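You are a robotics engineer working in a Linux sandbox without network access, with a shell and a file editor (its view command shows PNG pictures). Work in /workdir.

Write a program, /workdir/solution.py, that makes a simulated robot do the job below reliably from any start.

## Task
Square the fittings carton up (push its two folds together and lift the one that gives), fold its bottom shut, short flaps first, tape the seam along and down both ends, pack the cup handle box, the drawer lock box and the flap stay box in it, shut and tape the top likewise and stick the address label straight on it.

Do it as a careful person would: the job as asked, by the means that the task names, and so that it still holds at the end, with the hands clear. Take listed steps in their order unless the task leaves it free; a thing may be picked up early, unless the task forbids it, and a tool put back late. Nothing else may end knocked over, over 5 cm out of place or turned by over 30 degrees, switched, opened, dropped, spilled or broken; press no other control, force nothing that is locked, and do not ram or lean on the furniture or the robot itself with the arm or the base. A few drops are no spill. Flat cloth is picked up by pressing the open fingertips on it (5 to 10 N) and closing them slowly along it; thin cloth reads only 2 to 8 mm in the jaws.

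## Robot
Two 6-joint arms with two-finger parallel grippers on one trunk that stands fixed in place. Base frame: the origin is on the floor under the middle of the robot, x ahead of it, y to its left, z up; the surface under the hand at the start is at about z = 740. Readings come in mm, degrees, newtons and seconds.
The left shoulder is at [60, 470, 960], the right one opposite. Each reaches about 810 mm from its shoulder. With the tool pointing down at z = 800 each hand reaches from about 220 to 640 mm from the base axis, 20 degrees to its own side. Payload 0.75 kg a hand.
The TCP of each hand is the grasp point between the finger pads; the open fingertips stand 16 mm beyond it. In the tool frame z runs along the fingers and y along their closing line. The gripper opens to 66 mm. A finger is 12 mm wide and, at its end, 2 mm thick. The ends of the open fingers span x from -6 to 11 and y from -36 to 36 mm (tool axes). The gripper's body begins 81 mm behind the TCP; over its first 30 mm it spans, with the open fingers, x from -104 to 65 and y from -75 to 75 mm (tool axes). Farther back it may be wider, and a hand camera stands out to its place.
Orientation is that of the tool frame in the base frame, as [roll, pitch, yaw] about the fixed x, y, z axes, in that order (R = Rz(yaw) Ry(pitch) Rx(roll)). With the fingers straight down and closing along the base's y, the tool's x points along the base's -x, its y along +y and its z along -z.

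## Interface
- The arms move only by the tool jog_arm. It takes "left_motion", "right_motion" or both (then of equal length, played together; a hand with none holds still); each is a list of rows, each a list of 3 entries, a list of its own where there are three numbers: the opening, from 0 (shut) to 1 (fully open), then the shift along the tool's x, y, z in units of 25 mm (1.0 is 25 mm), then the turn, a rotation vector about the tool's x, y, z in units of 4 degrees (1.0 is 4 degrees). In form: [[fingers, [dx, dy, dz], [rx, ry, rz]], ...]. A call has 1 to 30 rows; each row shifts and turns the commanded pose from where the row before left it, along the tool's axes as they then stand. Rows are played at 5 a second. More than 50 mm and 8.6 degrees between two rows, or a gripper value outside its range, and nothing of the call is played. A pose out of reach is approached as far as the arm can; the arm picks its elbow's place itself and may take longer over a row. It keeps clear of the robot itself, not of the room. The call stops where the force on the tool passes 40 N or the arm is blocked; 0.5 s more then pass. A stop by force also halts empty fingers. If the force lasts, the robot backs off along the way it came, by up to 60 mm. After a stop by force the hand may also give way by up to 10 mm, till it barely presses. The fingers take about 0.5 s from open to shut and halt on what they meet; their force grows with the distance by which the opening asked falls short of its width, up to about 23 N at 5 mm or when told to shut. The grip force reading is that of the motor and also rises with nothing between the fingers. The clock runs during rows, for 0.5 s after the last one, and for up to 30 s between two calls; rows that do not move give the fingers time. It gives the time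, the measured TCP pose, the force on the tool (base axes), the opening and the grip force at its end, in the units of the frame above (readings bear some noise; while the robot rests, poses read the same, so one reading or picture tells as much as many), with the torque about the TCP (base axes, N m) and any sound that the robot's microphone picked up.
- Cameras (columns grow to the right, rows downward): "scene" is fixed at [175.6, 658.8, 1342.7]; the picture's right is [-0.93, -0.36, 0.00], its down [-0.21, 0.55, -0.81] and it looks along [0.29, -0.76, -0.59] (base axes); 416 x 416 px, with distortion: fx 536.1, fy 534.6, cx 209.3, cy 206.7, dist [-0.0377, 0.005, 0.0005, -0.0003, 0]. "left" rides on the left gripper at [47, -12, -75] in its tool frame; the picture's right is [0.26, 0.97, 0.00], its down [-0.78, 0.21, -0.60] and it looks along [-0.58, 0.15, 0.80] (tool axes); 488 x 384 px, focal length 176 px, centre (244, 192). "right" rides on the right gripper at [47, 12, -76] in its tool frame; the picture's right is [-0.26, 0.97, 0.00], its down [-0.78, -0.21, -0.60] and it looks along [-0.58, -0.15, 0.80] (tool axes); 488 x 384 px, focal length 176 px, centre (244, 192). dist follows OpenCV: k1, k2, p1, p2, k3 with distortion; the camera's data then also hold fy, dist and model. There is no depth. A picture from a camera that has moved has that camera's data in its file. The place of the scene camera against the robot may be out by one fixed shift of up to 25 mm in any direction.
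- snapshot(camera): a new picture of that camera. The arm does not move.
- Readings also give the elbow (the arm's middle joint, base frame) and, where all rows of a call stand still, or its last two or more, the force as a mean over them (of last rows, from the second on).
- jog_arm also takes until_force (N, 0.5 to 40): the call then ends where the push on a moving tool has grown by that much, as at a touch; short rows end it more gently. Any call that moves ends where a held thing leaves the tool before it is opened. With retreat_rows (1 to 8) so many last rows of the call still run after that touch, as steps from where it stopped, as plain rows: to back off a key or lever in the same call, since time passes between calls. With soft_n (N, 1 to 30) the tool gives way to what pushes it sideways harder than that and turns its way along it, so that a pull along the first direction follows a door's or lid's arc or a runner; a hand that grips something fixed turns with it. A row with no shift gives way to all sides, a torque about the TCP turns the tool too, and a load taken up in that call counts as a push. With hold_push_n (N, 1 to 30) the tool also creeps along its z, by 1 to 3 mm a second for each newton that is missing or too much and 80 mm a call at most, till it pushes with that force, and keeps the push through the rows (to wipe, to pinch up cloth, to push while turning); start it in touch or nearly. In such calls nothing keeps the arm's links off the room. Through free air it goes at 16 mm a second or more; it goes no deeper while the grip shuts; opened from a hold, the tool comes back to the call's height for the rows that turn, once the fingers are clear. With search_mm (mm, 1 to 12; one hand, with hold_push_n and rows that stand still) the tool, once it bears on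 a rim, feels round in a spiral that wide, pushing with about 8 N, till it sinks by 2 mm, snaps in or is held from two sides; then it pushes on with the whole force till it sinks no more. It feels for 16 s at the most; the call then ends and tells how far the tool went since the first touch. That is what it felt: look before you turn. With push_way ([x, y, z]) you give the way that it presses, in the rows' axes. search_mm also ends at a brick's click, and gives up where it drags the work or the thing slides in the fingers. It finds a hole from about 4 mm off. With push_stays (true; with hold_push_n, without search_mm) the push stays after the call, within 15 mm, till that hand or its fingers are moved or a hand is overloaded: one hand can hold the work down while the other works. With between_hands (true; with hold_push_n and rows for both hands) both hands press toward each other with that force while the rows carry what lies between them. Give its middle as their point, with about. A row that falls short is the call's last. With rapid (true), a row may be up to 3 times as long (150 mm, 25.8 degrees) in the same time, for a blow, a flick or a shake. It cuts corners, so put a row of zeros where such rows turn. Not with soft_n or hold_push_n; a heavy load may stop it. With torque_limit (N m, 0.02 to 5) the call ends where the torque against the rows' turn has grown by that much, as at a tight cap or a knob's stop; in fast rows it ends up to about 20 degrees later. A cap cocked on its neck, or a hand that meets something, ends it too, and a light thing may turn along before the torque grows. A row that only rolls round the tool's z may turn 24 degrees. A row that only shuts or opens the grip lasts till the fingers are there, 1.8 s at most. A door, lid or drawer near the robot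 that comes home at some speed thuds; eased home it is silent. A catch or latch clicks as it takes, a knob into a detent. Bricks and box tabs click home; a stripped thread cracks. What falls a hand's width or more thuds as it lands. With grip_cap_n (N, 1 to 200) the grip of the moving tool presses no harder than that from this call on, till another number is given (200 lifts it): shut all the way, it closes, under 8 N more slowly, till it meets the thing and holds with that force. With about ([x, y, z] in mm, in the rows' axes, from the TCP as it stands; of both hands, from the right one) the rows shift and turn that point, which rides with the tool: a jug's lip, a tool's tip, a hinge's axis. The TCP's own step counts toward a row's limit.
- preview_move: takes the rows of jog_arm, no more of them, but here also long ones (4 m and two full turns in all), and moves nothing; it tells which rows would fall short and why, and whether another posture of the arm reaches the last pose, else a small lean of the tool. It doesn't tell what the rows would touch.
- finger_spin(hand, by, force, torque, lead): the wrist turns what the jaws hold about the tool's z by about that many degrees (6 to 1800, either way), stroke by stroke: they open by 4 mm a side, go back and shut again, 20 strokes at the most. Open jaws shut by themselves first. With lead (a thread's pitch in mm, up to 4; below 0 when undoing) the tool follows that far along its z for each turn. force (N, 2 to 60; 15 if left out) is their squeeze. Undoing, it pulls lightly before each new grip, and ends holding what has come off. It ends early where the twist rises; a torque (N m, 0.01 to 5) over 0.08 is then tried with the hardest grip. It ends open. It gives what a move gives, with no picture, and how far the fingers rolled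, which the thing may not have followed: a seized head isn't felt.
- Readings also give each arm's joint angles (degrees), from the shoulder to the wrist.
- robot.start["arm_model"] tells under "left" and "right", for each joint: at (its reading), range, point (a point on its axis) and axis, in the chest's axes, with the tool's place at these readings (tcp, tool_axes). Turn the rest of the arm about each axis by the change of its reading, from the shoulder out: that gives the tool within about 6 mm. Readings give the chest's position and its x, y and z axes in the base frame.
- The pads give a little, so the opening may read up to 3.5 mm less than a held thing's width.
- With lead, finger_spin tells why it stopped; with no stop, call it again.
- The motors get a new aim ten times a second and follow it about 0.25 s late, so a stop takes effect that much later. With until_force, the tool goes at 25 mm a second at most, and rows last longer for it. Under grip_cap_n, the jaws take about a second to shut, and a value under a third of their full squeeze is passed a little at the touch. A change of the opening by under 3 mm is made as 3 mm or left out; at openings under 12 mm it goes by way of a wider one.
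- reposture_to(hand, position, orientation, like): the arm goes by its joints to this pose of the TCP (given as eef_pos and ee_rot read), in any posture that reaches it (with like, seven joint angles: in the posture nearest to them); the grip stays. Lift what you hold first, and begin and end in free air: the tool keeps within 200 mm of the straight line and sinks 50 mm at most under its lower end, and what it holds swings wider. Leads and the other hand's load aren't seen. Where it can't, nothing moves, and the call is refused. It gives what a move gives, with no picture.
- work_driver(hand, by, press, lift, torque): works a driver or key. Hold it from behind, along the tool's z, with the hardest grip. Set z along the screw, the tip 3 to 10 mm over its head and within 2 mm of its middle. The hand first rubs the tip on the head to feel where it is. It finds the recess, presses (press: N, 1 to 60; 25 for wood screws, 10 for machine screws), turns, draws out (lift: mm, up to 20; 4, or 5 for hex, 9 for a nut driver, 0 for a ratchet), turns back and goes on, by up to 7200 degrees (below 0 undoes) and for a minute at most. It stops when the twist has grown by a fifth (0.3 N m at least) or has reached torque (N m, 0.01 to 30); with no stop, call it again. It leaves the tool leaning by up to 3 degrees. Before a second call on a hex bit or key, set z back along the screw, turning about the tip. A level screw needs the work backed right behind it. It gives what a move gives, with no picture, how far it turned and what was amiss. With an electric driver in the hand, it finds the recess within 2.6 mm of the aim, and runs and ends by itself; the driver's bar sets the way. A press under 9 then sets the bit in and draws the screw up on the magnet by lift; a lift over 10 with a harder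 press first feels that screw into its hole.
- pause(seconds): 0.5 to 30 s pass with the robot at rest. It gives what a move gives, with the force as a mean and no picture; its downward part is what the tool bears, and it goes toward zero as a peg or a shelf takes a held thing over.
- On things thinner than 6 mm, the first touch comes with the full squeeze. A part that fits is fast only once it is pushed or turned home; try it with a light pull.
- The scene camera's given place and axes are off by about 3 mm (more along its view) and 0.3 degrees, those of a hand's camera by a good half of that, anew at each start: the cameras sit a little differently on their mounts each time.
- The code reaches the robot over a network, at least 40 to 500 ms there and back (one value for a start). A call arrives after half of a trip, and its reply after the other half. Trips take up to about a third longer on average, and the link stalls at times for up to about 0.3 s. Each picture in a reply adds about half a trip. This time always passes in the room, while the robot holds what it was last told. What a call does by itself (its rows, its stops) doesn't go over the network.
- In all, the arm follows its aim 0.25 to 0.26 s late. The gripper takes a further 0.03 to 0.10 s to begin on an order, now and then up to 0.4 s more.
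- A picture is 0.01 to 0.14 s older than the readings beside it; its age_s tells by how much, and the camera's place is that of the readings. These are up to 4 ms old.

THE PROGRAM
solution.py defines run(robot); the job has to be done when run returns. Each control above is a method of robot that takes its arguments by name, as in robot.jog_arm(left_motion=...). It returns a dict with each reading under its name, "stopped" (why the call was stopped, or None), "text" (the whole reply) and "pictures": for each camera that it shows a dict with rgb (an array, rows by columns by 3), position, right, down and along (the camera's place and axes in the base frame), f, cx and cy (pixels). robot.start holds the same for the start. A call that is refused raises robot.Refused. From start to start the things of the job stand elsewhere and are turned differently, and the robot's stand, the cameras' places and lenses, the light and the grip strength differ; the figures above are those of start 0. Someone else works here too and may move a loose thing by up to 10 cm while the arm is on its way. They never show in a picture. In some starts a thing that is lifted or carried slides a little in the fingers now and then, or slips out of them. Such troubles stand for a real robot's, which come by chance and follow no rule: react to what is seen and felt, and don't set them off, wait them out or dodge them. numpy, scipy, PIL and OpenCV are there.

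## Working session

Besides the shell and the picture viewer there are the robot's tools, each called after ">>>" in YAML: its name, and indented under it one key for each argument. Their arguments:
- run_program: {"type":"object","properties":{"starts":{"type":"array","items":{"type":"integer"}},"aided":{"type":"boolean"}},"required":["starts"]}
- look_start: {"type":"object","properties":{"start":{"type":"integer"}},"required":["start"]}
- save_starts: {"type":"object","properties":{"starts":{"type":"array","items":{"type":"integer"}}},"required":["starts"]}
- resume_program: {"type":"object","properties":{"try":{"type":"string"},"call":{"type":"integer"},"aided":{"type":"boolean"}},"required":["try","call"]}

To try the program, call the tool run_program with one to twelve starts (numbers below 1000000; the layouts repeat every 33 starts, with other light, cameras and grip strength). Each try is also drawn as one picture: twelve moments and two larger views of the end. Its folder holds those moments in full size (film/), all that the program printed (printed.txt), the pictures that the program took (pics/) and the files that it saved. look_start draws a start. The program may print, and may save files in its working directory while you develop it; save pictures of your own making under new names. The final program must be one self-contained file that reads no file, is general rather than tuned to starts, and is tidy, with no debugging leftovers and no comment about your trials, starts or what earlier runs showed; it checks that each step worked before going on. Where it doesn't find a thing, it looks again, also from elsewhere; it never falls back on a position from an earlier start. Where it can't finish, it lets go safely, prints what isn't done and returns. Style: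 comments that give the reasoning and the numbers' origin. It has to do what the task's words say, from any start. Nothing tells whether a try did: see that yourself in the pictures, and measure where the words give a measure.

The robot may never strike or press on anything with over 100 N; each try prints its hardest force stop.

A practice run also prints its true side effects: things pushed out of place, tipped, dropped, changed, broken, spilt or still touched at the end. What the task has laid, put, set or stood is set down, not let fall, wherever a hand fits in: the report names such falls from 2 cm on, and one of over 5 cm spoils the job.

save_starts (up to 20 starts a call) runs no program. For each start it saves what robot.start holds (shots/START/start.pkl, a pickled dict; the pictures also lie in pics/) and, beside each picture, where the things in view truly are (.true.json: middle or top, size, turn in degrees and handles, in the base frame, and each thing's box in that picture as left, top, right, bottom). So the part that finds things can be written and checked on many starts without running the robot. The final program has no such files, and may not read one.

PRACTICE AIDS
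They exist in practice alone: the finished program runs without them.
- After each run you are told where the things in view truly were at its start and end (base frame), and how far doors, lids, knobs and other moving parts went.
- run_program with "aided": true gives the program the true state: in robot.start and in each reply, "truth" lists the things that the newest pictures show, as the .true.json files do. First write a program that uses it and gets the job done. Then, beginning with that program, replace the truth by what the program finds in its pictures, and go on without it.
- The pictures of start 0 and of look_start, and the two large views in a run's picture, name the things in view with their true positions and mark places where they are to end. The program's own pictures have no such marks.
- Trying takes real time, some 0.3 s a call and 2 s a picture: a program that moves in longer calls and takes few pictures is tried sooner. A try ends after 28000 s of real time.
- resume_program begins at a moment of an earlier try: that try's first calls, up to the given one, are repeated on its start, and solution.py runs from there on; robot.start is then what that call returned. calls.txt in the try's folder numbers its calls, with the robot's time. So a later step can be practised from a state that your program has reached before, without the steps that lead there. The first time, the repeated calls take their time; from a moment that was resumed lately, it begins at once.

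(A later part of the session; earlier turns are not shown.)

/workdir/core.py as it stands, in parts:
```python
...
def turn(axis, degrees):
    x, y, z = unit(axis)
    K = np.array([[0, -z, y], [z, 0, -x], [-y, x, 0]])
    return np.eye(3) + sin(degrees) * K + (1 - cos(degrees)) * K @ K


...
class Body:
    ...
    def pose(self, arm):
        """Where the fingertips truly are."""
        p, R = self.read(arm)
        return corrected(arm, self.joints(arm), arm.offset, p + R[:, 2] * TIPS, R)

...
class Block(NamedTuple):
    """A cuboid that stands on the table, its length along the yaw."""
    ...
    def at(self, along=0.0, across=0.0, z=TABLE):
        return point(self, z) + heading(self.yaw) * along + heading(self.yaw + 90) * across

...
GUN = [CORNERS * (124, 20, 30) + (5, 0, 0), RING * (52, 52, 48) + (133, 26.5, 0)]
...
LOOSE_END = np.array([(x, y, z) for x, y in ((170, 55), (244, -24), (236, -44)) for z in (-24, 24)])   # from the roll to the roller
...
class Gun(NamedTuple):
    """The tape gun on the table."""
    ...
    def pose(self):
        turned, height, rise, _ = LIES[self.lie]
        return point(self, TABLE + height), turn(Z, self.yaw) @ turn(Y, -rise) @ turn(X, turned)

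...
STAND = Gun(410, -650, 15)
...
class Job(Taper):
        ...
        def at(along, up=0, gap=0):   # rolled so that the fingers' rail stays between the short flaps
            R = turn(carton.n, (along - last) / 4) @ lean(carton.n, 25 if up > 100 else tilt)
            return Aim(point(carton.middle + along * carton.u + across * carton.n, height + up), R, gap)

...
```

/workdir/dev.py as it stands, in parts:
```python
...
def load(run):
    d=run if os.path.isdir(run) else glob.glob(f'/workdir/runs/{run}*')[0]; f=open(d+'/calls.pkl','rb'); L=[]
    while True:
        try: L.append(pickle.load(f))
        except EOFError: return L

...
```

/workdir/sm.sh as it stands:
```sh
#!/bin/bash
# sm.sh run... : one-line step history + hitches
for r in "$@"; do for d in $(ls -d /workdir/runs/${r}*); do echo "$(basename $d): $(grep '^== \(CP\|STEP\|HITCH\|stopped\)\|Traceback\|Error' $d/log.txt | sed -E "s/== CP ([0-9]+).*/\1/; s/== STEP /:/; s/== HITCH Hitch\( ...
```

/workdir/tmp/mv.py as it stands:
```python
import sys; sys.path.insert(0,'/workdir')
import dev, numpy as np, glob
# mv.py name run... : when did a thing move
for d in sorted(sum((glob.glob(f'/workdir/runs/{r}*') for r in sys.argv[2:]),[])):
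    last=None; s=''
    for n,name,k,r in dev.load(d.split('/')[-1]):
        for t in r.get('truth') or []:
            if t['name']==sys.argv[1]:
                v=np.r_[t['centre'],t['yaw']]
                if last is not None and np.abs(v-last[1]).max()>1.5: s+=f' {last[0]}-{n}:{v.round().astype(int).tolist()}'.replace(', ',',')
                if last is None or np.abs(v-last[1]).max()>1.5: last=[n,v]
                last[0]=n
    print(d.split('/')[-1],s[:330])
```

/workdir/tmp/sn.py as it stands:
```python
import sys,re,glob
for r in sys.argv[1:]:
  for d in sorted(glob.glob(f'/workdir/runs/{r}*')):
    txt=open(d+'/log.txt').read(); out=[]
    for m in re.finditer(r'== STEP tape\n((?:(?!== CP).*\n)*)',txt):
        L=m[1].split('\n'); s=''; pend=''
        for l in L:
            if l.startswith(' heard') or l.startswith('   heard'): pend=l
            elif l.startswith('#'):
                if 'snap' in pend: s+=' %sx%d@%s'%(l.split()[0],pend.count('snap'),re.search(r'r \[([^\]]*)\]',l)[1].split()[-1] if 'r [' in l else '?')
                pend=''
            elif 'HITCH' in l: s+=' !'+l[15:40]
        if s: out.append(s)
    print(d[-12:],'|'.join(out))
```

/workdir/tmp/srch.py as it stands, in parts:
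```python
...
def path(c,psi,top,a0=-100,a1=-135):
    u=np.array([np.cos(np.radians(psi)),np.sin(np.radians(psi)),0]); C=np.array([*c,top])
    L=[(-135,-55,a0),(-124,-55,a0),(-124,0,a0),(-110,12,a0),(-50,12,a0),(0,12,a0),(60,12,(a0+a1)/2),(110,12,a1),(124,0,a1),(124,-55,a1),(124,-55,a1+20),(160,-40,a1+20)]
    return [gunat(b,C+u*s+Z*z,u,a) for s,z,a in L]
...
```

>>> run_program:
  starts: [223,196,197,198,199,200,201,202,204,205]
  aided: true

```text
start 223: the program ran to its end; ended at 1134 s after 606 calls; force stops 0; side effects: none; picture: runs/117_start223/film.png
truly, at the start (base frame, mm): cup handle box middle [355.0, 371.0, 761.0], turned 85.0 degrees; fittings carton inside top [443.0, -97.0, 818.0], turned -98.0 degrees; drawer lock box middle [350.0, 166.0, 760.0], turned 48.0 degrees; flap stay box middle [506.0, 83.0, 757.0], turned -3.0 degrees; address label middle [698.0, 192.0, 815.0], turned -90.0 degrees; fittings carton left bottom flap middle [407.0, -56.0, 748.0], turned to 0.0 degrees (shut 90.0, open 0.0); fittings carton front bottom flap middle [399.0, -91.0, 742.0], turned to 0.0 degrees (shut 90.0, open 0.0); fittings carton back bottom flap middle [379.0, -239.0, 751.0], turned to 0.0 degrees (shut 90.0, open 0.0); fittings carton left wall middle [492.0, -68.0, 748.0], turned to 2.0 degrees (shut 90.0, open 0.0); fittings carton right bottom flap middle [378.0, -275.0, 744.0], turned to -0.0 degrees (shut 90.0, open 0.0); fittings carton back wall middle [467.0, -251.0, 751.0], turned to 178.0 degrees (shut 90.0, open 0.0); fittings carton left top flap middle [576.0, -79.0, 748.0], turned to 0.0 degrees (shut 90.0, open 0.0); fittings carton right wall middle [462.0, -286.0, 744.0], turned to 2.0 degrees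 (shut 90.0, open 0.0); fittings carton front top flap middle [575.0, -114.0, 742.0], turned to 0.0 degrees (shut 90.0, open 0.0); fittings carton back top flap middle [555.0, -263.0, 751.0], turned to 0.0 degrees (shut 90.0, open 0.0); label feeder middle [724.0, 192.0, 777.0], turned -90.0 degrees
truly, at the end (base frame, mm): fittings carton middle [408.0, -63.0, 792.0], turned -38.0 degrees; address label middle [376.0, -90.0, 846.0], turned -127.0 degrees; red tape gun middle [473.0, -506.0, 769.0], turned 12.0 degrees; fittings carton back top flap middle [340.0, -157.0, 843.0], turned to 90.1 degrees (shut 90.0, open 0.0); fittings carton back wall middle [317.0, -187.0, 792.0], turned to 91.4 degrees (shut 90.0, open 0.0); fittings carton right wall middle [451.0, -193.0, 792.0], turned to 88.6 degrees (shut 90.0, open 0.0); fittings carton front top flap middle [384.0, -93.0, 843.0], turned to 90.4 degrees (shut 90.0, open 0.0); fittings carton left top flap middle [304.0, -80.0, 838.0], turned to 91.4 degrees (shut 90.0, open 0.0)
truly, parts that move: fittings carton left bottom flap turns from 90 (shut) to 0 (open) degrees: 0 at the start, 0 to 165 on the way, 89.7 at the end; fittings carton front bottom flap turns from 90 (shut) to 0 (open) degrees: 0 at the start, -1.2 to 90.4 on the way, 90 at the end; fittings carton back bottom flap turns from 90 (shut) to 0 (open) degrees: 0 at the start, 0 to 90.4 on the way, 90 at the end; fittings carton left wall turns from 90 (shut) to 0 (open) degrees: 2 at the start, 2 to 135 on the way, 88.6 at the end; fittings carton right bottom flap turns from 90 (shut) to 0 (open) degrees: -0 at the start, -0 to 162.9 on the way, 89.7 at the end; fittings carton back wall turns from 90 (shut) to 0 (open) degrees: 178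 at the start, 45 to 178 on the way, 91.4 at the end; fittings carton left top flap turns from 90 (shut) to 0 (open) degrees: 0 at the start, 0 to 161.9 on the way, 91.4 at the end; fittings carton right wall turns from 90 (shut) to 0 (open) degrees: 2 at the start, 2 to 135 on the way, 88.6 at the end
park: the drawer lock box has been moved
park: the thing has left the fingers
pack: the thing has left the fingers

start 196: the program ran to its end; ended at 1252 s after 639 calls; force stops 0; side effects: none; picture: runs/117_start196/film.png
truly, at the start (base frame, mm): cup handle box middle [276.0, 46.0, 761.0], turned -3.0 degrees; fittings carton inside top [359.0, -289.0, 818.0], turned -113.0 degrees; drawer lock box middle [336.0, 155.0, 760.0], turned 129.0 degrees; flap stay box middle [472.0, -101.0, 757.0], turned -30.0 degrees; address label middle [488.0, 47.0, 815.0], turned -64.0 degrees; fittings carton left bottom flap middle [336.0, -241.0, 748.0], turned to 0.0 degrees (shut 90.0, open 0.0); fittings carton front bottom flap middle [318.0, -272.0, 742.0], turned to 0.0 degrees (shut 90.0, open 0.0); fittings carton left wall middle [414.0, -274.0, 748.0], turned to 2.0 degrees (shut 90.0, open 0.0); fittings carton back bottom flap middle [260.0, -410.0, 751.0], turned to 0.0 degrees (shut 90.0, open 0.0); fittings carton back wall middle [342.0, -445.0, 751.0], turned to 178.0 degrees (shut 90.0, open 0.0); fittings carton left top flap middle [492.0, -308.0, 748.0], turned to 0.0 degrees (shut 90.0, open 0.0); fittings carton front top flap middle [482.0, -341.0, 742.0], turned to 0.0 degrees (shut 90.0, open 0.0); fittings carton back top flap middle [423.0, -479.0, 751.0], turned to 0.0 degrees (shut 90.0, open 0.0); leaflet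 middle [704.0, -409.0, 873.0], turned -86.0 degrees; red tape gun middle [405.0, -678.0, 769.0], turned 24.0 degrees
truly, at the end (base frame, mm): fittings carton middle [401.0, -161.0, 792.0], turned -61.0 degrees; address label middle [345.0, -150.0, 845.0], turned -152.0 degrees; fittings carton right top flap middle [369.0, -263.0, 838.0], turned to 91.8 degrees (shut 90.0, open 0.0); fittings carton right wall middle [387.0, -296.0, 792.0], turned to 89.8 degrees (shut 90.0, open 0.0); fittings carton back top flap middle [299.0, -217.0, 843.0], turned to 90.1 degrees (shut 90.0, open 0.0); fittings carton back wall middle [266.0, -235.0, 792.0], turned to 90.2 degrees (shut 90.0, open 0.0); fittings carton front top flap middle [367.0, -179.0, 843.0], turned to 90.3 degrees (shut 90.0, open 0.0); red tape gun middle [407.0, -676.0, 769.0], turned 25.0 degrees; fittings carton left top flap middle [298.0, -133.0, 838.0], turned to 91.8 degrees (shut 90.0, open 0.0); fittings carton left wall middle [279.0, -100.0, 792.0], turned to 89.8 degrees (shut 90.0, open 0.0); label feeder middle [511.0, 59.0, 777.0], turned -64.0 degrees; leaflet middle [710.0, -400.0, 873.0], turned -85.0 degrees
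truly, parts that move: fittings carton left bottom flap turns from 90 (shut) to 0 (open) degrees: 0 at the start, 0 to 162 on the way, 89.7 at the end; fittings carton front bottom flap turns from 90 (shut) to 0 (open) degrees: 0 at the start, -3.6 to 90.3 on the way, 90 at the end; fittings carton left wall turns from 90 (shut) to 0 (open) degrees: 2 at the start, 2 to 135 on the way, 89.8 at the end; fittings carton back bottom flap turns from 90 (shut) to 0 (open) degrees: 0 at the start, -1.5 to 90.3 on the way, 90 at the end; fittings carton back wall turns from 90 (shut) to 0 (open) degrees: 178 at the start, 45 to 178 on the way, 90.2 at the end; fittings carton left top flap turns from 90 (shut) to 0 (open) degrees: 0 at the start, 0 to 162.3 on the way, 91.8 at the end; fittings carton front top flap turns from 90 (shut) to 0 (open) degrees: 0 at the start, 0 to 90.4 on the way, 90.3 at the end; fittings carton back top flap turns from 90 (shut) to 0 (open) degrees: 0 at the start, -1.4 to 90.5 on the way, 90.1 at the end
park: the flap stay box has been moved

start 197: the program ran to its end; ended at 1089 s after 552 calls; force stops 0; side effects: none; picture: runs/117_start197/film.png
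truly, at the start (base frame, mm): fittings carton middle [408.0, -115.0, 742.0], turned -73.0 degrees; cup handle box middle [443.0, 323.0, 761.0], turned 175.0 degrees; fittings carton inside top [366.0, -129.0, 818.0], turned -73.0 degrees; drawer lock box middle [297.0, 88.0, 760.0], turned -71.0 degrees; flap stay box middle [397.0, 94.0, 757.0], turned -91.0 degrees; address label middle [512.0, 178.0, 815.0], turned -61.0 degrees; fittings carton left bottom flap middle [317.0, -107.0, 748.0], turned to 0.0 degrees (shut 90.0, open 0.0); fittings carton front bottom flap middle [323.0, -142.0, 742.0], turned to 0.0 degrees (shut 90.0, open 0.0); fittings carton left wall middle [398.0, -82.0, 748.0], turned to 2.0 degrees (shut 90.0, open 0.0); fittings carton back bottom flap middle [368.0, -285.0, 751.0], turned to 0.0 degrees (shut 90.0, open 0.0); fittings carton back wall middle [453.0, -258.0, 751.0], turned to 178.0 degrees (shut 90.0, open 0.0); fittings carton left top flap middle [479.0, -56.0, 748.0], turned to 0.0 degrees (shut 90.0, open 0.0); fittings carton front top flap middle [493.0, -89.0, 742.0], turned to 0.0 degrees (shut 90.0, open 0.0); label feeder middle [534.0, 190.0, 777.0], turned -61.0 degrees; fittings carton back top flap middle [538.0, -232.0, 751.0], turned to 0.0 degrees (shut 90.0, open 0.0)
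truly, at the end (base frame, mm): fittings carton middle [408.0, -70.0, 792.0], turned -39.0 degrees; address label middle [377.0, -95.0, 845.0], turned -130.0 degrees; fittings carton back top flap middle [339.0, -163.0, 843.0], turned to 90.0 degrees (shut 90.0, open 0.0); fittings carton back wall middle [315.0, -193.0, 792.0], turned to 92.2 degrees (shut 90.0, open 0.0); fittings carton right top flap middle [418.0, -179.0, 838.0], turned to 91.7 degrees (shut 90.0, open 0.0); fittings carton right wall middle [448.0, -202.0, 792.0], turned to 87.8 degrees (shut 90.0, open 0.0); label feeder middle [534.0, 190.0, 777.0], turned -61.0 degrees; red tape gun middle [548.0, -544.0, 769.0], turned 4.0 degrees; fittings carton front top flap middle [384.0, -100.0, 843.0], turned to 90.4 degrees (shut 90.0, open 0.0); fittings carton left top flap middle [305.0, -84.0, 837.0], turned to 93.6 degrees (shut 90.0, open 0.0); fittings carton left wall middle [275.0, -61.0, 792.0], turned to 87.8 degrees (shut 90.0, open 0.0)
truly, parts that move: fittings carton left bottom flap turns from 90 (shut) to 0 (open) degrees: 0 at the start, 0 to 163 on the way, 89.7 at the end; fittings carton front bottom flap turns from 90 (shut) to 0 (open) degrees: 0 at the start, -4 to 90.5 on the way, 90 at the end; fittings carton left wall turns from 90 (shut) to 0 (open) degrees: 2 at the start, 2 to 135 on the way, 87.8 at the end; fittings carton back bottom flap turns from 90 (shut) to 0 (open) degrees: 0 at the start, -1.5 to 90.5 on the way, 90 at the end; fittings carton back wall turns from 90 (shut) to 0 (open) degrees: 178 at the start, 45 to 178 on the way, 92.2 at the end; fittings carton left top flap turns from 90 (shut) to 0 (open) degrees: 0 at the start, 0 to 166.7 on the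 way, 93.6 at the end; fittings carton front top flap turns from 90 (shut) to 0 (open) degrees: 0 at the start, -0.6 to 90.4 on the way, 90.4 at the end; fittings carton back top flap turns from 90 (shut) to 0 (open) degrees: 0 at the start, -1.5 to 90.4 on the way, 90 at the end

start 198: the program ran to its end; ended at 1161 s after 618 calls; force stops 0; side effects: none; picture: runs/117_start198/film.png
truly, at the start (base frame, mm): fittings carton middle [453.0, -187.0, 742.0], turned -86.0 degrees; cup handle box middle [332.0, 166.0, 761.0], turned -127.0 degrees; fittings carton inside top [409.0, -190.0, 818.0], turned -86.0 degrees; drawer lock box middle [278.0, 15.0, 760.0], turned 169.0 degrees; flap stay box middle [446.0, 18.0, 757.0], turned -38.0 degrees; address label middle [555.0, 90.0, 815.0], turned -90.0 degrees; fittings carton back wall middle [463.0, -336.0, 751.0], turned to 178.0 degrees (shut 90.0, open 0.0); fittings carton back bottom flap middle [374.0, -342.0, 751.0], turned to 0.0 degrees (shut 90.0, open 0.0); fittings carton right wall middle [465.0, -372.0, 744.0], turned to 2.0 degrees (shut 90.0, open 0.0); fittings carton right bottom flap middle [381.0, -377.0, 744.0], turned to -0.0 degrees (shut 90.0, open 0.0); fittings carton back top flap middle [552.0, -330.0, 751.0], turned to 0.0 degrees (shut 90.0, open 0.0); fittings carton front bottom flap middle [365.0, -193.0, 742.0], turned to 0.0 degrees (shut 90.0, open 0.0); fittings carton left wall middle [451.0, -152.0, 748.0], turned to 2.0 degrees (shut 90.0, open 0.0); fittings carton left bottom flap middle [366.0, -157.0, 748.0], turned to 0.0 degrees (shut 90.0, open 0.0); fittings carton front top flap middle [542.0, -181.0, 742.0], turned to 0.0 degrees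 (shut 90.0, open 0.0); label feeder middle [581.0, 90.0, 777.0], turned -90.0 degrees
truly, at the end (base frame, mm): fittings carton middle [404.0, -74.0, 792.0], turned -40.0 degrees; address label middle [370.0, -101.0, 845.0], turned -129.0 degrees; fittings carton back top flap middle [333.0, -165.0, 843.0], turned to 90.1 degrees (shut 90.0, open 0.0); red tape gun middle [449.0, -618.0, 769.0], turned 11.0 degrees; fittings carton right top flap middle [412.0, -182.0, 838.0], turned to 91.0 degrees (shut 90.0, open 0.0); fittings carton back wall middle [308.0, -194.0, 792.0], turned to 91.3 degrees (shut 90.0, open 0.0); fittings carton right wall middle [442.0, -206.0, 792.0], turned to 88.7 degrees (shut 90.0, open 0.0); fittings carton front top flap middle [380.0, -104.0, 843.0], turned to 90.4 degrees (shut 90.0, open 0.0); fittings carton left top flap middle [300.0, -86.0, 838.0], turned to 92.3 degrees (shut 90.0, open 0.0); label feeder middle [581.0, 90.0, 777.0], turned -90.0 degrees; fittings carton left wall middle [270.0, -63.0, 792.0], turned to 88.7 degrees (shut 90.0, open 0.0)
truly, parts that move: fittings carton back wall turns from 90 (shut) to 0 (open) degrees: 178 at the start, 45 to 178 on the way, 91.3 at the end; fittings carton back bottom flap turns from 90 (shut) to 0 (open) degrees: 0 at the start, 0 to 90.5 on the way, 90 at the end; fittings carton right wall turns from 90 (shut) to 0 (open) degrees: 2 at the start, 2 to 135 on the way, 88.7 at the end; fittings carton right bottom flap turns from 90 (shut) to 0 (open) degrees: -0 at the start, -0 to 162.8 on the way, 89.7 at the end; fittings carton back top flap turns from 90 (shut) to 0 (open) degrees: 0 at the start, -1.4 to 90.5 on the way, 90.1 at the end; fittings carton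 front bottom flap turns from 90 (shut) to 0 (open) degrees: 0 at the start, -2.3 to 90.6 on the way, 90 at the end; fittings carton left wall turns from 90 (shut) to 0 (open) degrees: 2 at the start, 2 to 135 on the way, 88.7 at the end; fittings carton left bottom flap turns from 90 (shut) to 0 (open) degrees: 0 at the start, 0 to 161.7 on the way, 89.7 at the end
pack: the flap stay box isn't in the jaws

start 199: the program ran to its end; ended at 975 s after 578 calls; force stops 0; side effects: none; picture: runs/117_start199/film.png
truly, at the start (base frame, mm): cup handle box middle [330.0, 188.0, 761.0], turned -53.0 degrees; fittings carton inside top [415.0, -127.0, 818.0], turned -98.0 degrees; drawer lock box middle [445.0, 65.0, 760.0], turned 69.0 degrees; flap stay box middle [261.0, 13.0, 757.0], turned 85.0 degrees; address label middle [531.0, 227.0, 815.0], turned -99.0 degrees; fittings carton left bottom flap middle [380.0, -87.0, 748.0], turned to 0.0 degrees (shut 90.0, open 0.0); fittings carton front bottom flap middle [372.0, -121.0, 742.0], turned to 0.0 degrees (shut 90.0, open 0.0); fittings carton left wall middle [464.0, -98.0, 748.0], turned to 2.0 degrees (shut 90.0, open 0.0); label feeder middle [556.0, 223.0, 777.0], turned -99.0 degrees; fittings carton back bottom flap middle [352.0, -269.0, 751.0], turned to 0.0 degrees (shut 90.0, open 0.0); fittings carton left top flap middle [548.0, -109.0, 748.0], turned to 0.0 degrees (shut 90.0, open 0.0); fittings carton right bottom flap middle [351.0, -305.0, 744.0], turned to -0.0 degrees (shut 90.0, open 0.0); fittings carton front top flap middle [548.0, -144.0, 742.0], turned to 0.0 degrees (shut 90.0, open 0.0); fittings carton back wall middle [440.0, -281.0, 751.0],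 turned to 178.0 degrees (shut 90.0, open 0.0); fittings carton right wall middle [435.0, -316.0, 744.0], turned to 2.0 degrees (shut 90.0, open 0.0); leaflet middle [726.0, -93.0, 873.0], turned -89.0 degrees
truly, at the end (base frame, mm): fittings carton middle [413.0, -71.0, 792.0], turned -40.0 degrees; address label middle [386.0, -97.0, 845.0], turned -128.0 degrees; fittings carton back top flap middle [339.0, -159.0, 843.0], turned to 90.2 degrees (shut 90.0, open 0.0); red tape gun middle [508.0, -554.0, 769.0], turned 17.0 degrees; fittings carton back wall middle [315.0, -189.0, 792.0], turned to 90.2 degrees (shut 90.0, open 0.0); fittings carton right top flap middle [421.0, -177.0, 838.0], turned to 92.5 degrees (shut 90.0, open 0.0); fittings carton right wall middle [450.0, -202.0, 792.0], turned to 89.8 degrees (shut 90.0, open 0.0); label feeder middle [556.0, 223.0, 777.0], turned -99.0 degrees; fittings carton front top flap middle [389.0, -100.0, 843.0], turned to 90.5 degrees (shut 90.0, open 0.0); fittings carton left top flap middle [308.0, -82.0, 837.0], turned to 92.6 degrees (shut 90.0, open 0.0); fittings carton left wall middle [278.0, -58.0, 792.0], turned to 89.8 degrees (shut 90.0, open 0.0)
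truly, parts that move: fittings carton left bottom flap turns from 90 (shut) to 0 (open) degrees: 0 at the start, 0 to 161.9 on the way, 89.7 at the end; fittings carton front bottom flap turns from 90 (shut) to 0 (open) degrees: 0 at the start, -3.2 to 90.4 on the way, 90 at the end; fittings carton left wall turns from 90 (shut) to 0 (open) degrees: 2 at the start, 2 to 135 on the way, 89.8 at the end; fittings carton back bottom flap turns from 90 (shut) to 0 (open) degrees: 0 at the start, -1.5 to 90.3 on the way, 90 at the end; fittings carton left top flap turns from 90 (shut) to 0 (open) degrees: 0 at the start, 0 to 162.7 on the way, 92.6 at the end; fittings carton right bottom flap turns from 90 (shut) to 0 (open) degrees: -0 at the start, -0 to 162.6 on the way, 89.7 at the end; fittings carton front top flap turns from 90 (shut) to 0 (open) degrees: 0 at the start, 0 to 90.5 on the way, 90.5 at the end; fittings carton back wall turns from 90 (shut) to 0 (open) degrees: 178 at the start, 45 to 178 on the way, 90.2 at the end

start 200: the program ran to its end; ended at 1132 s after 617 calls; force stops 0; side effects: none; picture: runs/117_start200/film.png
truly, at the start (base frame, mm): fittings carton middle [302.0, -195.0, 742.0], turned -97.0 degrees; cup handle box middle [366.0, 113.0, 761.0], turned 74.0 degrees; fittings carton inside top [258.0, -189.0, 818.0], turned -97.0 degrees; drawer lock box middle [261.0, 54.0, 760.0], turned -120.0 degrees; flap stay box middle [244.0, 221.0, 757.0], turned -93.0 degrees; address label middle [506.0, 119.0, 815.0], turned -126.0 degrees; fittings carton left top flap middle [391.0, -170.0, 748.0], turned to 0.0 degrees (shut 90.0, open 0.0); fittings carton front top flap middle [390.0, -206.0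, 742.0], turned to 0.0 degrees (shut 90.0, open 0.0); fittings carton left wall middle [306.0, -160.0, 748.0], turned to 2.0 degrees (shut 90.0, open 0.0); leaflet middle [621.0, -274.0, 873.0], turned -93.0 degrees; fittings carton back top flap middle [372.0, -354.0, 751.0], turned to 0.0 degrees (shut 90.0, open 0.0); fittings carton back wall middle [284.0, -344.0, 751.0], turned to 178.0 degrees (shut 90.0, open 0.0); fittings carton left bottom flap middle [222.0, -150.0, 748.0], turned to 0.0 degrees (shut 90.0, open 0.0); fittings carton front bottom flap middle [214.0, -184.0, 742.0], turned to 0.0 degrees (shut 90.0, open 0.0); fittings carton back bottom flap middle [196.0, -333.0, 751.0], turned to 0.0 degrees (shut 90.0, open 0.0); label feeder middle [527.0, 104.0, 777.0], turned -126.0 degrees
truly, at the end (base frame, mm): fittings carton middle [428.0, -71.0, 792.0], turned -43.0 degrees; address label middle [390.0, -99.0, 846.0], turned -133.0 degrees; red tape gun middle [424.0, -583.0, 769.0], turned -6.0 degrees; fittings carton back top flap middle [352.0, -158.0, 843.0], turned to 90.2 degrees (shut 90.0, open 0.0); fittings carton right top flap middle [431.0, -179.0, 836.0], turned to 94.6 degrees (shut 90.0, open 0.0); fittings carton back wall middle [326.0, -186.0, 792.0], turned to 91.0 degrees (shut 90.0, open 0.0); fittings carton right wall middle [459.0, -205.0, 792.0], turned to 89.0 degrees (shut 90.0, open 0.0); label feeder middle [527.0, 104.0, 777.0], turned -126.0 degrees; leaflet middle [621.0, -274.0, 873.0], turned -93.0 degrees; fittings carton front top flap middle [402.0, -99.0, 843.0], turned to 90.4 degrees (shut 90.0, open 0.0); fittings carton left top flap middle [323.0, -78.0, 838.0], turned to 92.4 degrees (shut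 90.0, open 0.0); fittings carton left wall middle [295.0, -53.0, 792.0], turned to 89.0 degrees (shut 90.0, open 0.0)
truly, parts that move: fittings carton left top flap turns from 90 (shut) to 0 (open) degrees: 0 at the start, 0 to 160.9 on the way, 92.4 at the end; fittings carton front top flap turns from 90 (shut) to 0 (open) degrees: 0 at the start, -0.1 to 90.5 on the way, 90.4 at the end; fittings carton left wall turns from 90 (shut) to 0 (open) degrees: 2 at the start, 2 to 135 on the way, 89 at the end; fittings carton back top flap turns from 90 (shut) to 0 (open) degrees: 0 at the start, -1.5 to 90.6 on the way, 90.2 at the end; fittings carton back wall turns from 90 (shut) to 0 (open) degrees: 178 at the start, 45 to 178 on the way, 91 at the end; fittings carton left bottom flap turns from 90 (shut) to 0 (open) degrees: 0 at the start, 0 to 164.5 on the way, 89.7 at the end; fittings carton front bottom flap turns from 90 (shut) to 0 (open) degrees: 0 at the start, -3.8 to 90.5 on the way, 90 at the end; fittings carton back bottom flap turns from 90 (shut) to 0 (open) degrees: 0 at the start, -1.5 to 90.5 on the way, 90 at the end

start 201: the program ran to its end; ended at 1353 s after 623 calls; force stops 0; side effects: none; picture: runs/117_start201/film.png
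truly, at the start (base frame, mm): fittings carton middle [366.0, -233.0, 742.0], turned 8.0 degrees; cup handle box middle [366.0, 132.0, 761.0], turned -150.0 degrees; fittings carton inside top [372.0, -277.0, 818.0], turned 8.0 degrees; drawer lock box middle [298.0, 8.0, 760.0], turned -26.0 degrees; flap stay box middle [419.0, -15.0, 757.0], turned 17.0 degrees; address label middle [500.0, 106.0, 815.0], turned -82.0 degrees; fittings carton left bottom flap middle [343.0, -322.0, 748.0], turned to 0.0 degrees (shut 90.0, open 0.0); fittings carton front bottom flap middle [378.0, -321.0, 742.0], turned to 0.0 degrees (shut 90.0, open 0.0); fittings carton left wall middle [332.0, -237.0, 748.0], turned to 2.0 degrees (shut 90.0, open 0.0); fittings carton back bottom flap middle [527.0, -300.0, 751.0], turned to 0.0 degrees (shut 90.0, open 0.0); fittings carton left top flap middle [320.0, -153.0, 748.0], turned to 0.0 degrees (shut 90.0, open 0.0); fittings carton front top flap middle [354.0, -145.0, 742.0], turned to 0.0 degrees (shut 90.0, open 0.0); fittings carton back wall middle [515.0, -212.0, 751.0], turned to 178.0 degrees (shut 90.0, open 0.0); fittings carton back top flap middle [503.0, -124.0, 751.0], turned to 0.0 degrees (shut 90.0, open 0.0); label feeder middle [526.0, 109.0, 777.0], turned -82.0 degrees; red tape gun middle [429.0, -599.0, 769.0], turned -7.0 degrees
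truly, at the end (base frame, mm): fittings carton middle [404.0, -70.0, 792.0], turned -40.0 degrees; address label middle [373.0, -101.0, 845.0], turned -130.0 degrees; red tape gun middle [431.0, -598.0, 769.0], turned -7.0 degrees; fittings carton back top flap middle [332.0, -161.0, 843.0], turned to 89.9 degrees (shut 90.0, open 0.0); fittings carton right top flap middle [412.0, -177.0, 839.0], turned to 90.1 degrees (shut 90.0, open 0.0); fittings carton back wall middle [308.0, -190.0, 792.0], turned to 91.1 degrees (shut 90.0, open 0.0); fittings carton right wall middle [442.0, -201.0, 792.0], turned to 88.9 degrees (shut 90.0, open 0.0); label feeder middle [526.0, 109.0, 777.0], turned -82.0 degrees; fittings carton front top flap middle [380.0, -99.0, 843.0], turned to 90.3 degrees (shut 90.0, open 0.0); fittings carton left top flap middle [300.0, -83.0, 839.0], turned to 90.1 degrees (shut 90.0, open 0.0); fittings carton left wall middle [270.0, -59.0, 792.0], turned to 88.9 degrees (shut 90.0, open 0.0)
truly, parts that move: fittings carton left bottom flap turns from 90 (shut) to 0 (open) degrees: 0 at the start, 0 to 158.5 on the way, 89.7 at the end; fittings carton front bottom flap turns from 90 (shut) to 0 (open) degrees: 0 at the start, -4.2 to 90.5 on the way, 90 at the end; fittings carton left wall turns from 90 (shut) to 0 (open) degrees: 2 at the start, 2 to 135 on the way, 88.9 at the end; fittings carton back bottom flap turns from 90 (shut) to 0 (open) degrees: 0 at the start, -1.5 to 90.5 on the way, 90 at the end; fittings carton left top flap turns from 90 (shut) to 0 (open) degrees: 0 at the start, 0 to 159 on the way, 90.1 at the end; fittings carton front top flap turns from 90 (shut) to 0 (open) degrees: 0 at the start, -0.1 to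 90.3 on the way, 90.3 at the end; fittings carton back wall turns from 90 (shut) to 0 (open) degrees: 178 at the start, 45 to 178 on the way, 91.1 at the end; fittings carton back top flap turns from 90 (shut) to 0 (open) degrees: 0 at the start, -2.2 to 90.3 on the way, 89.9 at the end
pack: the cup handle box has been moved

start 202: the program ran to its end; ended at 1098 s after 568 calls; force stops 0; side effects: none; picture: runs/117_start202/film.png
truly, at the start (base frame, mm): fittings carton middle [434.0, -210.0, 742.0], turned -94.0 degrees; cup handle box middle [322.0, 28.0, 761.0], turned -75.0 degrees; fittings carton inside top [389.0, -207.0, 818.0], turned -94.0 degrees; drawer lock box middle [415.0, 233.0, 760.0], turned 179.0 degrees; flap stay box middle [530.0, 33.0, 757.0], turned -15.0 degrees; address label middle [555.0, 140.0, 815.0], turned -90.0 degrees; fittings carton left bottom flap middle [351.0, -169.0, 748.0], turned to 0.0 degrees (shut 90.0, open 0.0); label feeder middle [581.0, 140.0, 777.0], turned -90.0 degrees; fittings carton front bottom flap middle [345.0, -204.0, 742.0], turned to 0.0 degrees (shut 90.0, open 0.0); fittings carton left wall middle [436.0, -175.0, 748.0], turned to 2.0 degrees (shut 90.0, open 0.0); fittings carton left top flap middle [521.0, -180.0, 748.0], turned to 0.0 degrees (shut 90.0, open 0.0); fittings carton back bottom flap middle [335.0, -353.0, 751.0], turned to 0.0 degrees (shut 90.0, open 0.0); fittings carton front top flap middle [522.0, -216.0, 742.0], turned to 0.0 degrees (shut 90.0, open 0.0); fittings carton back wall middle [424.0, -359.0, 751.0], turned to 178.0 degrees (shut 90.0, open 0.0); fittings carton right wall middle [421.0, -395.0, 744.0], turned to 2.0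 degrees (shut 90.0, open 0.0); fittings carton back top flap middle [512.0, -365.0, 751.0], turned to 0.0 degrees (shut 90.0, open 0.0)
truly, at the end (base frame, mm): fittings carton middle [405.0, -70.0, 792.0], turned -41.0 degrees; address label middle [375.0, -91.0, 845.0], turned -130.0 degrees; red tape gun middle [451.0, -567.0, 769.0], turned 10.0 degrees; fittings carton back top flap middle [332.0, -159.0, 843.0], turned to 90.0 degrees (shut 90.0, open 0.0); fittings carton right top flap middle [411.0, -178.0, 837.0], turned to 92.7 degrees (shut 90.0, open 0.0); fittings carton back wall middle [307.0, -188.0, 792.0], turned to 91.6 degrees (shut 90.0, open 0.0); fittings carton right wall middle [440.0, -202.0, 792.0], turned to 88.4 degrees (shut 90.0, open 0.0); fittings carton front top flap middle [380.0, -98.0, 843.0], turned to 90.3 degrees (shut 90.0, open 0.0); label feeder middle [581.0, 140.0, 777.0], turned -90.0 degrees; fittings carton left top flap middle [301.0, -80.0, 839.0], turned to 90.3 degrees (shut 90.0, open 0.0); fittings carton left wall middle [272.0, -56.0, 792.0], turned to 88.4 degrees (shut 90.0, open 0.0)
truly, parts that move: fittings carton left bottom flap turns from 90 (shut) to 0 (open) degrees: 0 at the start, 0 to 161.6 on the way, 89.7 at the end; fittings carton front bottom flap turns from 90 (shut) to 0 (open) degrees: 0 at the start, -2.8 to 90.4 on the way, 90 at the end; fittings carton left wall turns from 90 (shut) to 0 (open) degrees: 2 at the start, 2 to 135 on the way, 88.4 at the end; fittings carton left top flap turns from 90 (shut) to 0 (open) degrees: 0 at the start, 0 to 172 on the way, 90.3 at the end; fittings carton back bottom flap turns from 90 (shut) to 0 (open) degrees: 0 at the start, -1.5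 to 90.4 on the way, 90 at the end; fittings carton front top flap turns from 90 (shut) to 0 (open) degrees: 0 at the start, 0 to 90.4 on the way, 90.3 at the end; fittings carton back wall turns from 90 (shut) to 0 (open) degrees: 178 at the start, 45 to 178 on the way, 91.6 at the end; fittings carton right wall turns from 90 (shut) to 0 (open) degrees: 2 at the start, 2 to 135 on the way, 88.4 at the end

start 204: the program ran to its end; ended at 1185 s after 607 calls; force stops 0; side effects: none; picture: runs/117_start204/film.png
truly, at the start (base frame, mm): fittings carton middle [346.0, -69.0, 742.0], turned -73.0 degrees; cup handle box middle [345.0, 364.0, 761.0], turned -178.0 degrees; fittings carton inside top [303.0, -82.0, 818.0], turned -73.0 degrees; drawer lock box middle [455.0, 175.0, 760.0], turned 102.0 degrees; flap stay box middle [314.0, 217.0, 757.0], turned -29.0 degrees; address label middle [586.0, 270.0, 815.0], turned -91.0 degrees; fittings carton left bottom flap middle [254.0, -60.0, 748.0], turned to 0.0 degrees (shut 90.0, open 0.0); fittings carton front bottom flap middle [261.0, -94.0, 742.0], turned to 0.0 degrees (shut 90.0, open 0.0); fittings carton left wall middle [335.0, -35.0, 748.0], turned to 2.0 degrees (shut 90.0, open 0.0); fittings carton left top flap middle [417.0, -10.0, 748.0], turned to 0.0 degrees (shut 90.0, open 0.0); fittings carton back bottom flap middle [304.0, -238.0, 751.0], turned to 0.0 degrees (shut 90.0, open 0.0); fittings carton front top flap middle [431.0, -43.0, 742.0], turned to 0.0 degrees (shut 90.0, open 0.0); fittings carton back wall middle [389.0, -212.0, 751.0], turned to 178.0 degrees (shut 90.0, open 0.0); fittings carton back top flap middle [474.0, -186.0, 751.0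], turned to 0.0 degrees (shut 90.0, open 0.0); label feeder middle [612.0, 270.0, 777.0], turned -91.0 degrees
truly, at the end (base frame, mm): fittings carton middle [411.0, -67.0, 792.0], turned -41.0 degrees; address label middle [373.0, -92.0, 845.0], turned -129.0 degrees; red tape gun middle [410.0, -504.0, 769.0], turned 17.0 degrees; fittings carton back top flap middle [338.0, -157.0, 843.0], turned to 90.0 degrees (shut 90.0, open 0.0); fittings carton back wall middle [313.0, -186.0, 792.0], turned to 91.2 degrees (shut 90.0, open 0.0); fittings carton right wall middle [447.0, -200.0, 792.0], turned to 88.8 degrees (shut 90.0, open 0.0); fittings carton front top flap middle [386.0, -96.0, 843.0], turned to 90.4 degrees (shut 90.0, open 0.0); label feeder middle [612.0, 270.0, 777.0], turned -91.0 degrees; fittings carton left top flap middle [307.0, -78.0, 836.0], turned to 94.3 degrees (shut 90.0, open 0.0); fittings carton left wall middle [277.0, -53.0, 792.0], turned to 88.8 degrees (shut 90.0, open 0.0)
truly, parts that move: fittings carton left bottom flap turns from 90 (shut) to 0 (open) degrees: 0 at the start, 0 to 164.4 on the way, 89.7 at the end; fittings carton front bottom flap turns from 90 (shut) to 0 (open) degrees: 0 at the start, -3.4 to 90.5 on the way, 90 at the end; fittings carton left wall turns from 90 (shut) to 0 (open) degrees: 2 at the start, 2 to 135 on the way, 88.8 at the end; fittings carton left top flap turns from 90 (shut) to 0 (open) degrees: 0 at the start, 0 to 165.5 on the way, 94.3 at the end; fittings carton back bottom flap turns from 90 (shut) to 0 (open) degrees: 0 at the start, -1.5 to 90.5 on the way, 90 at the end; fittings carton front top flap turns from 90 (shut) to 0 (open) degrees: 0 at the start, -0.4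 to 90.4 on the way, 90.4 at the end; fittings carton back wall turns from 90 (shut) to 0 (open) degrees: 178 at the start, 45 to 178 on the way, 91.2 at the end; fittings carton back top flap turns from 90 (shut) to 0 (open) degrees: 0 at the start, -1.3 to 90.4 on the way, 90 at the end
pack: the cup handle box has been moved
tape: the thing has left the fingers

start 205: the program ran to its end; ended at 1131 s after 611 calls; force stops 0; side effects: none; picture: runs/117_start205/film.png
truly, at the start (base frame, mm): fittings carton middle [380.0, -205.0, 742.0], turned -90.0 degrees; cup handle box middle [323.0, 0.0, 761.0], turned -30.0 degrees; fittings carton inside top [335.0, -205.0, 818.0], turned -90.0 degrees; drawer lock box middle [388.0, 201.0, 760.0], turned 68.0 degrees; flap stay box middle [501.0, -35.0, 757.0], turned 116.0 degrees; address label middle [505.0, 90.0, 815.0], turned -90.0 degrees; fittings carton left wall middle [380.0, -170.0, 748.0], turned to 2.0 degrees (shut 90.0, open 0.0); fittings carton left top flap middle [465.0, -170.0, 748.0], turned to 0.0 degrees (shut 90.0, open 0.0); fittings carton front top flap middle [469.0, -205.0, 742.0], turned to 0.0 degrees (shut 90.0, open 0.0); fittings carton back wall middle [380.0, -355.0, 751.0], turned to 178.0 degrees (shut 90.0, open 0.0); fittings carton back top flap middle [469.0, -355.0, 751.0], turned to 0.0 degrees (shut 90.0, open 0.0); fittings carton left bottom flap middle [295.0, -170.0, 748.0], turned to 0.0 degrees (shut 90.0, open 0.0); fittings carton front bottom flap middle [291.0, -205.0, 742.0], turned to 0.0 degrees (shut 90.0, open 0.0); label feeder middle [531.0, 90.0, 777.0], turned -90.0 degrees; fittings carton back bottom flap middle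 [291.0, -355.0, 751.0], turned to 0.0 degrees (shut 90.0, open 0.0); fittings carton right wall middle [380.0, -390.0, 744.0], turned to 2.0 degrees (shut 90.0, open 0.0)
truly, at the end (base frame, mm): fittings carton middle [409.0, -68.0, 792.0], turned -39.0 degrees; address label middle [376.0, -98.0, 845.0], turned -129.0 degrees; red tape gun middle [401.0, -613.0, 769.0], turned 10.0 degrees; fittings carton back top flap middle [338.0, -159.0, 843.0], turned to 90.0 degrees (shut 90.0, open 0.0); fittings carton back wall middle [313.0, -188.0, 792.0], turned to 91.0 degrees (shut 90.0, open 0.0); fittings carton right wall middle [448.0, -199.0, 792.0], turned to 89.0 degrees (shut 90.0, open 0.0); fittings carton front top flap middle [385.0, -98.0, 843.0], turned to 90.2 degrees (shut 90.0, open 0.0); label feeder middle [531.0, 90.0, 777.0], turned -90.0 degrees; fittings carton left top flap middle [305.0, -81.0, 838.0], turned to 91.1 degrees (shut 90.0, open 0.0); fittings carton left wall middle [275.0, -57.0, 792.0], turned to 89.0 degrees (shut 90.0, open 0.0)
truly, parts that move: fittings carton left wall turns from 90 (shut) to 0 (open) degrees: 2 at the start, 2 to 135 on the way, 89 at the end; fittings carton left top flap turns from 90 (shut) to 0 (open) degrees: 0 at the start, 0 to 161.4 on the way, 91.1 at the end; fittings carton front top flap turns from 90 (shut) to 0 (open) degrees: 0 at the start, -0.7 to 90.4 on the way, 90.2 at the end; fittings carton back wall turns from 90 (shut) to 0 (open) degrees: 178 at the start, 45 to 178 on the way, 91 at the end; fittings carton back top flap turns from 90 (shut) to 0 (open) degrees: 0 at the start, -1.3 to 90.4 on the way, 90 at the end; fittings carton left bottom flap turns from 90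 (shut) to 0 (open) degrees: 0 at the start, 0 to 160.8 on the way, 89.7 at the end; fittings carton front bottom flap turns from 90 (shut) to 0 (open) degrees: 0 at the start, -3.6 to 90.5 on the way, 90 at the end; fittings carton back bottom flap turns from 90 (shut) to 0 (open) degrees: 0 at the start, -1.5 to 90.4 on the way, 90 at the end
pack: the thing has left the fingers
```

```bash
cd /workdir; python3 tmp/sn.py 117 | cut -c1-200; python3 tmp/mv.py leaflet 117 115 110 | grep ":" | cut -c1-250; ./sm.sh 117_start196 | cut -c1-600; python3 tmp/tp3.py 117 2>&1 | tail -3
```

```text
117_start196  #287x1@1071| #536x1@992 #555x3@994
117_start197  #219x1@1071| #471x1@995 #487x1@943 #488x1@998
117_start198  #263x1@1072| #525x1@996 #544x1@943 #545x1@998
117_start199  #235x1@1070| #493x1@1011 #511x1@942 #512x1@997
117_start200  #270x1@1070| #521x1@995 #540x1@997
117_start201  #262x1@1070| #532x1@995 #548x1@942 #550x1@997
117_start202  #221x1@1071| #479x1@999 #500x1@945 #501x1@1002
117_start204  #205x1@1073| #481x1@1000 #497x1@945 #499x1@1002 !'the thing has left the f
117_start205  #245x1@1075| #516x1@1000 #539x1@1002
117_start223  #251x1@1076| #521x1@998 #539x1@944 #540x1@1000
110_start184  279-288:[732,-220,873,-85]
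110_start186  253-262:[707,-278,873,-86]
110_start188  244-301:[705,-348,873,-101] 495-577:[707,-346,873,-100]
117_start196  235-242:[707,-401,873,-85] 525-567:[710,-400,873,-85]
117_start196:  !!'the flap stay box has been moved'  97:square 114:square 128:square 154:roll 172:short 188:short 200:long 212:long 229:tape 295:roll 308:roll 319:roll 334:roll 346:pack 361:pack 390:pack 396:pack 427:pack 433:pack 462:pack 468:short 478:long 490:long 507:tape 563:address 581:address 620:None 
```

View /workdir/tmp/a.png

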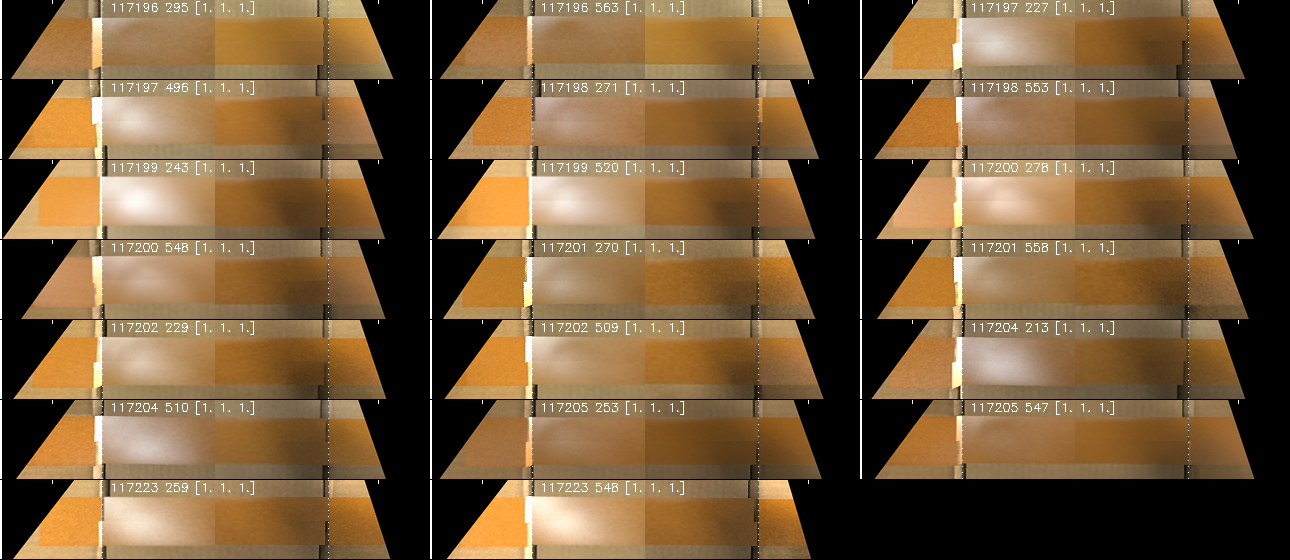

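```bash
cd /workdir && cat > tmp/lg.py <<'E'
import sys,pickle,glob,json; sys.path.insert(0,'/workdir')
from core import *
T={}
for d in glob.glob('/workdir/runs/1[01]*'):
    s=int(d.split('start')[1])%33
    if s in T: continue
    try:
        import dev; L=dev.load(d.split('/')[-1])
    except Exception: continue
    t={}
    for n,name,k,r in L[:24]:
        for x in r.get('truth') or []: t.setdefault(x['name'],x)
    if 'leaflet' in t and 'red tape gun' in t: T[s]=t
for s,t in sorted(T.items()):
    l=t['leaflet']; B=Block(*l['centre'][:2],l['yaw'],420,193,265); g=t['red tape gun']; h=g['handles'][0]
    pts=lambda G:(lambda p,R:p+np.concatenate(GUN+[LOOSE_END])@R.T)(*G.pose())
    def depth(G):
        q=(pts(G)-B.at())@turn(Z,B.yaw); return np.maximum(np.abs(q[:,0])-210,np.abs(q[:,1])-96.5).min()
    home=Gun(h[0],h[1],g['yaw'])
    print(s,np.round(B[:3]),'home',np.round(home[:3]),'gap home %.0f stand %.0f'%(depth(home),depth(STAND)), 'used' if home.y>STAND.y+20 else '')
E
python3 tmp/lg.py
```

```text
1 [726. -93. -89.] home [ 429. -593.   17.] gap home 171 stand 232 used
2 [ 621. -274.  -93.] home [ 328. -591.   -6.] gap home 50 stand 58 used
3 [ 753. -315.  -92.] home [ 334. -604.   -7.] gap home 126 stand 65 used
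5 [ 689. -205.  -91.] home [ 318. -592.   11.] gap home 104 stand 126 used
6 [ 744. -248.  -98.] home [ 328. -550.   18.] gap home 62 stand 107 used
7 [ 739. -280.  -90.] home [ 315. -649.   10.] gap home 140 stand 74 
8 [ 746. -199.  -85.] home [ 439. -547.  -13.] gap home 82 stand 121 used
11 [ 704. -100.  -98.] home [ 361. -564.   32.] gap home 140 stand 248 used
12 [ 770. -227.  -93.] home [ 430. -628.   23.] gap home 85 stand 114 used
14 [ 777. -344.  -98.] home [ 368. -624.   10.] gap home 72 stand 61 used
15 [ 797. -370.  -87.] home [ 334. -682.   21.] gap home 143 stand 61 
16 [ 744. -305.  -87.] home [ 341. -627.   14.] gap home 79 stand 79 used
18 [ 735. -242.  -94.] home [ 365. -587.   -2.] gap home 91 stand 99 used
19 [ 731. -219.  -86.] home [ 492. -723.   43.] gap home 120 stand 103 
21 [ 703. -278.  -86.] home [ 374. -640.    9.] gap home 78 stand 57 
22 [ 746. -207. -101.] home [ 375. -566.    8.] gap home 93 stand 155 used
23 [ 701. -351. -101.] home [ 293. -622.    2.] gap home 78 stand 8 used
24 [ 635. -175.  -88.] home [ 385. -561.   13.] gap home 64 stand 149 used
26 [ 709. -117.  -83.] home [ 338. -620.   -2.] gap home 189 stand 186 used
28 [ 750. -297.  -91.] home [ 362. -604.   -9.] gap home 99 stand 72 used
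30 [ 739. -230.  -90.] home [ 315. -599.   10.] gap home 140 stand 100 used
31 [ 704. -409.  -86.] home [ 327. -732.   24.] gap home 65 stand -13 
```

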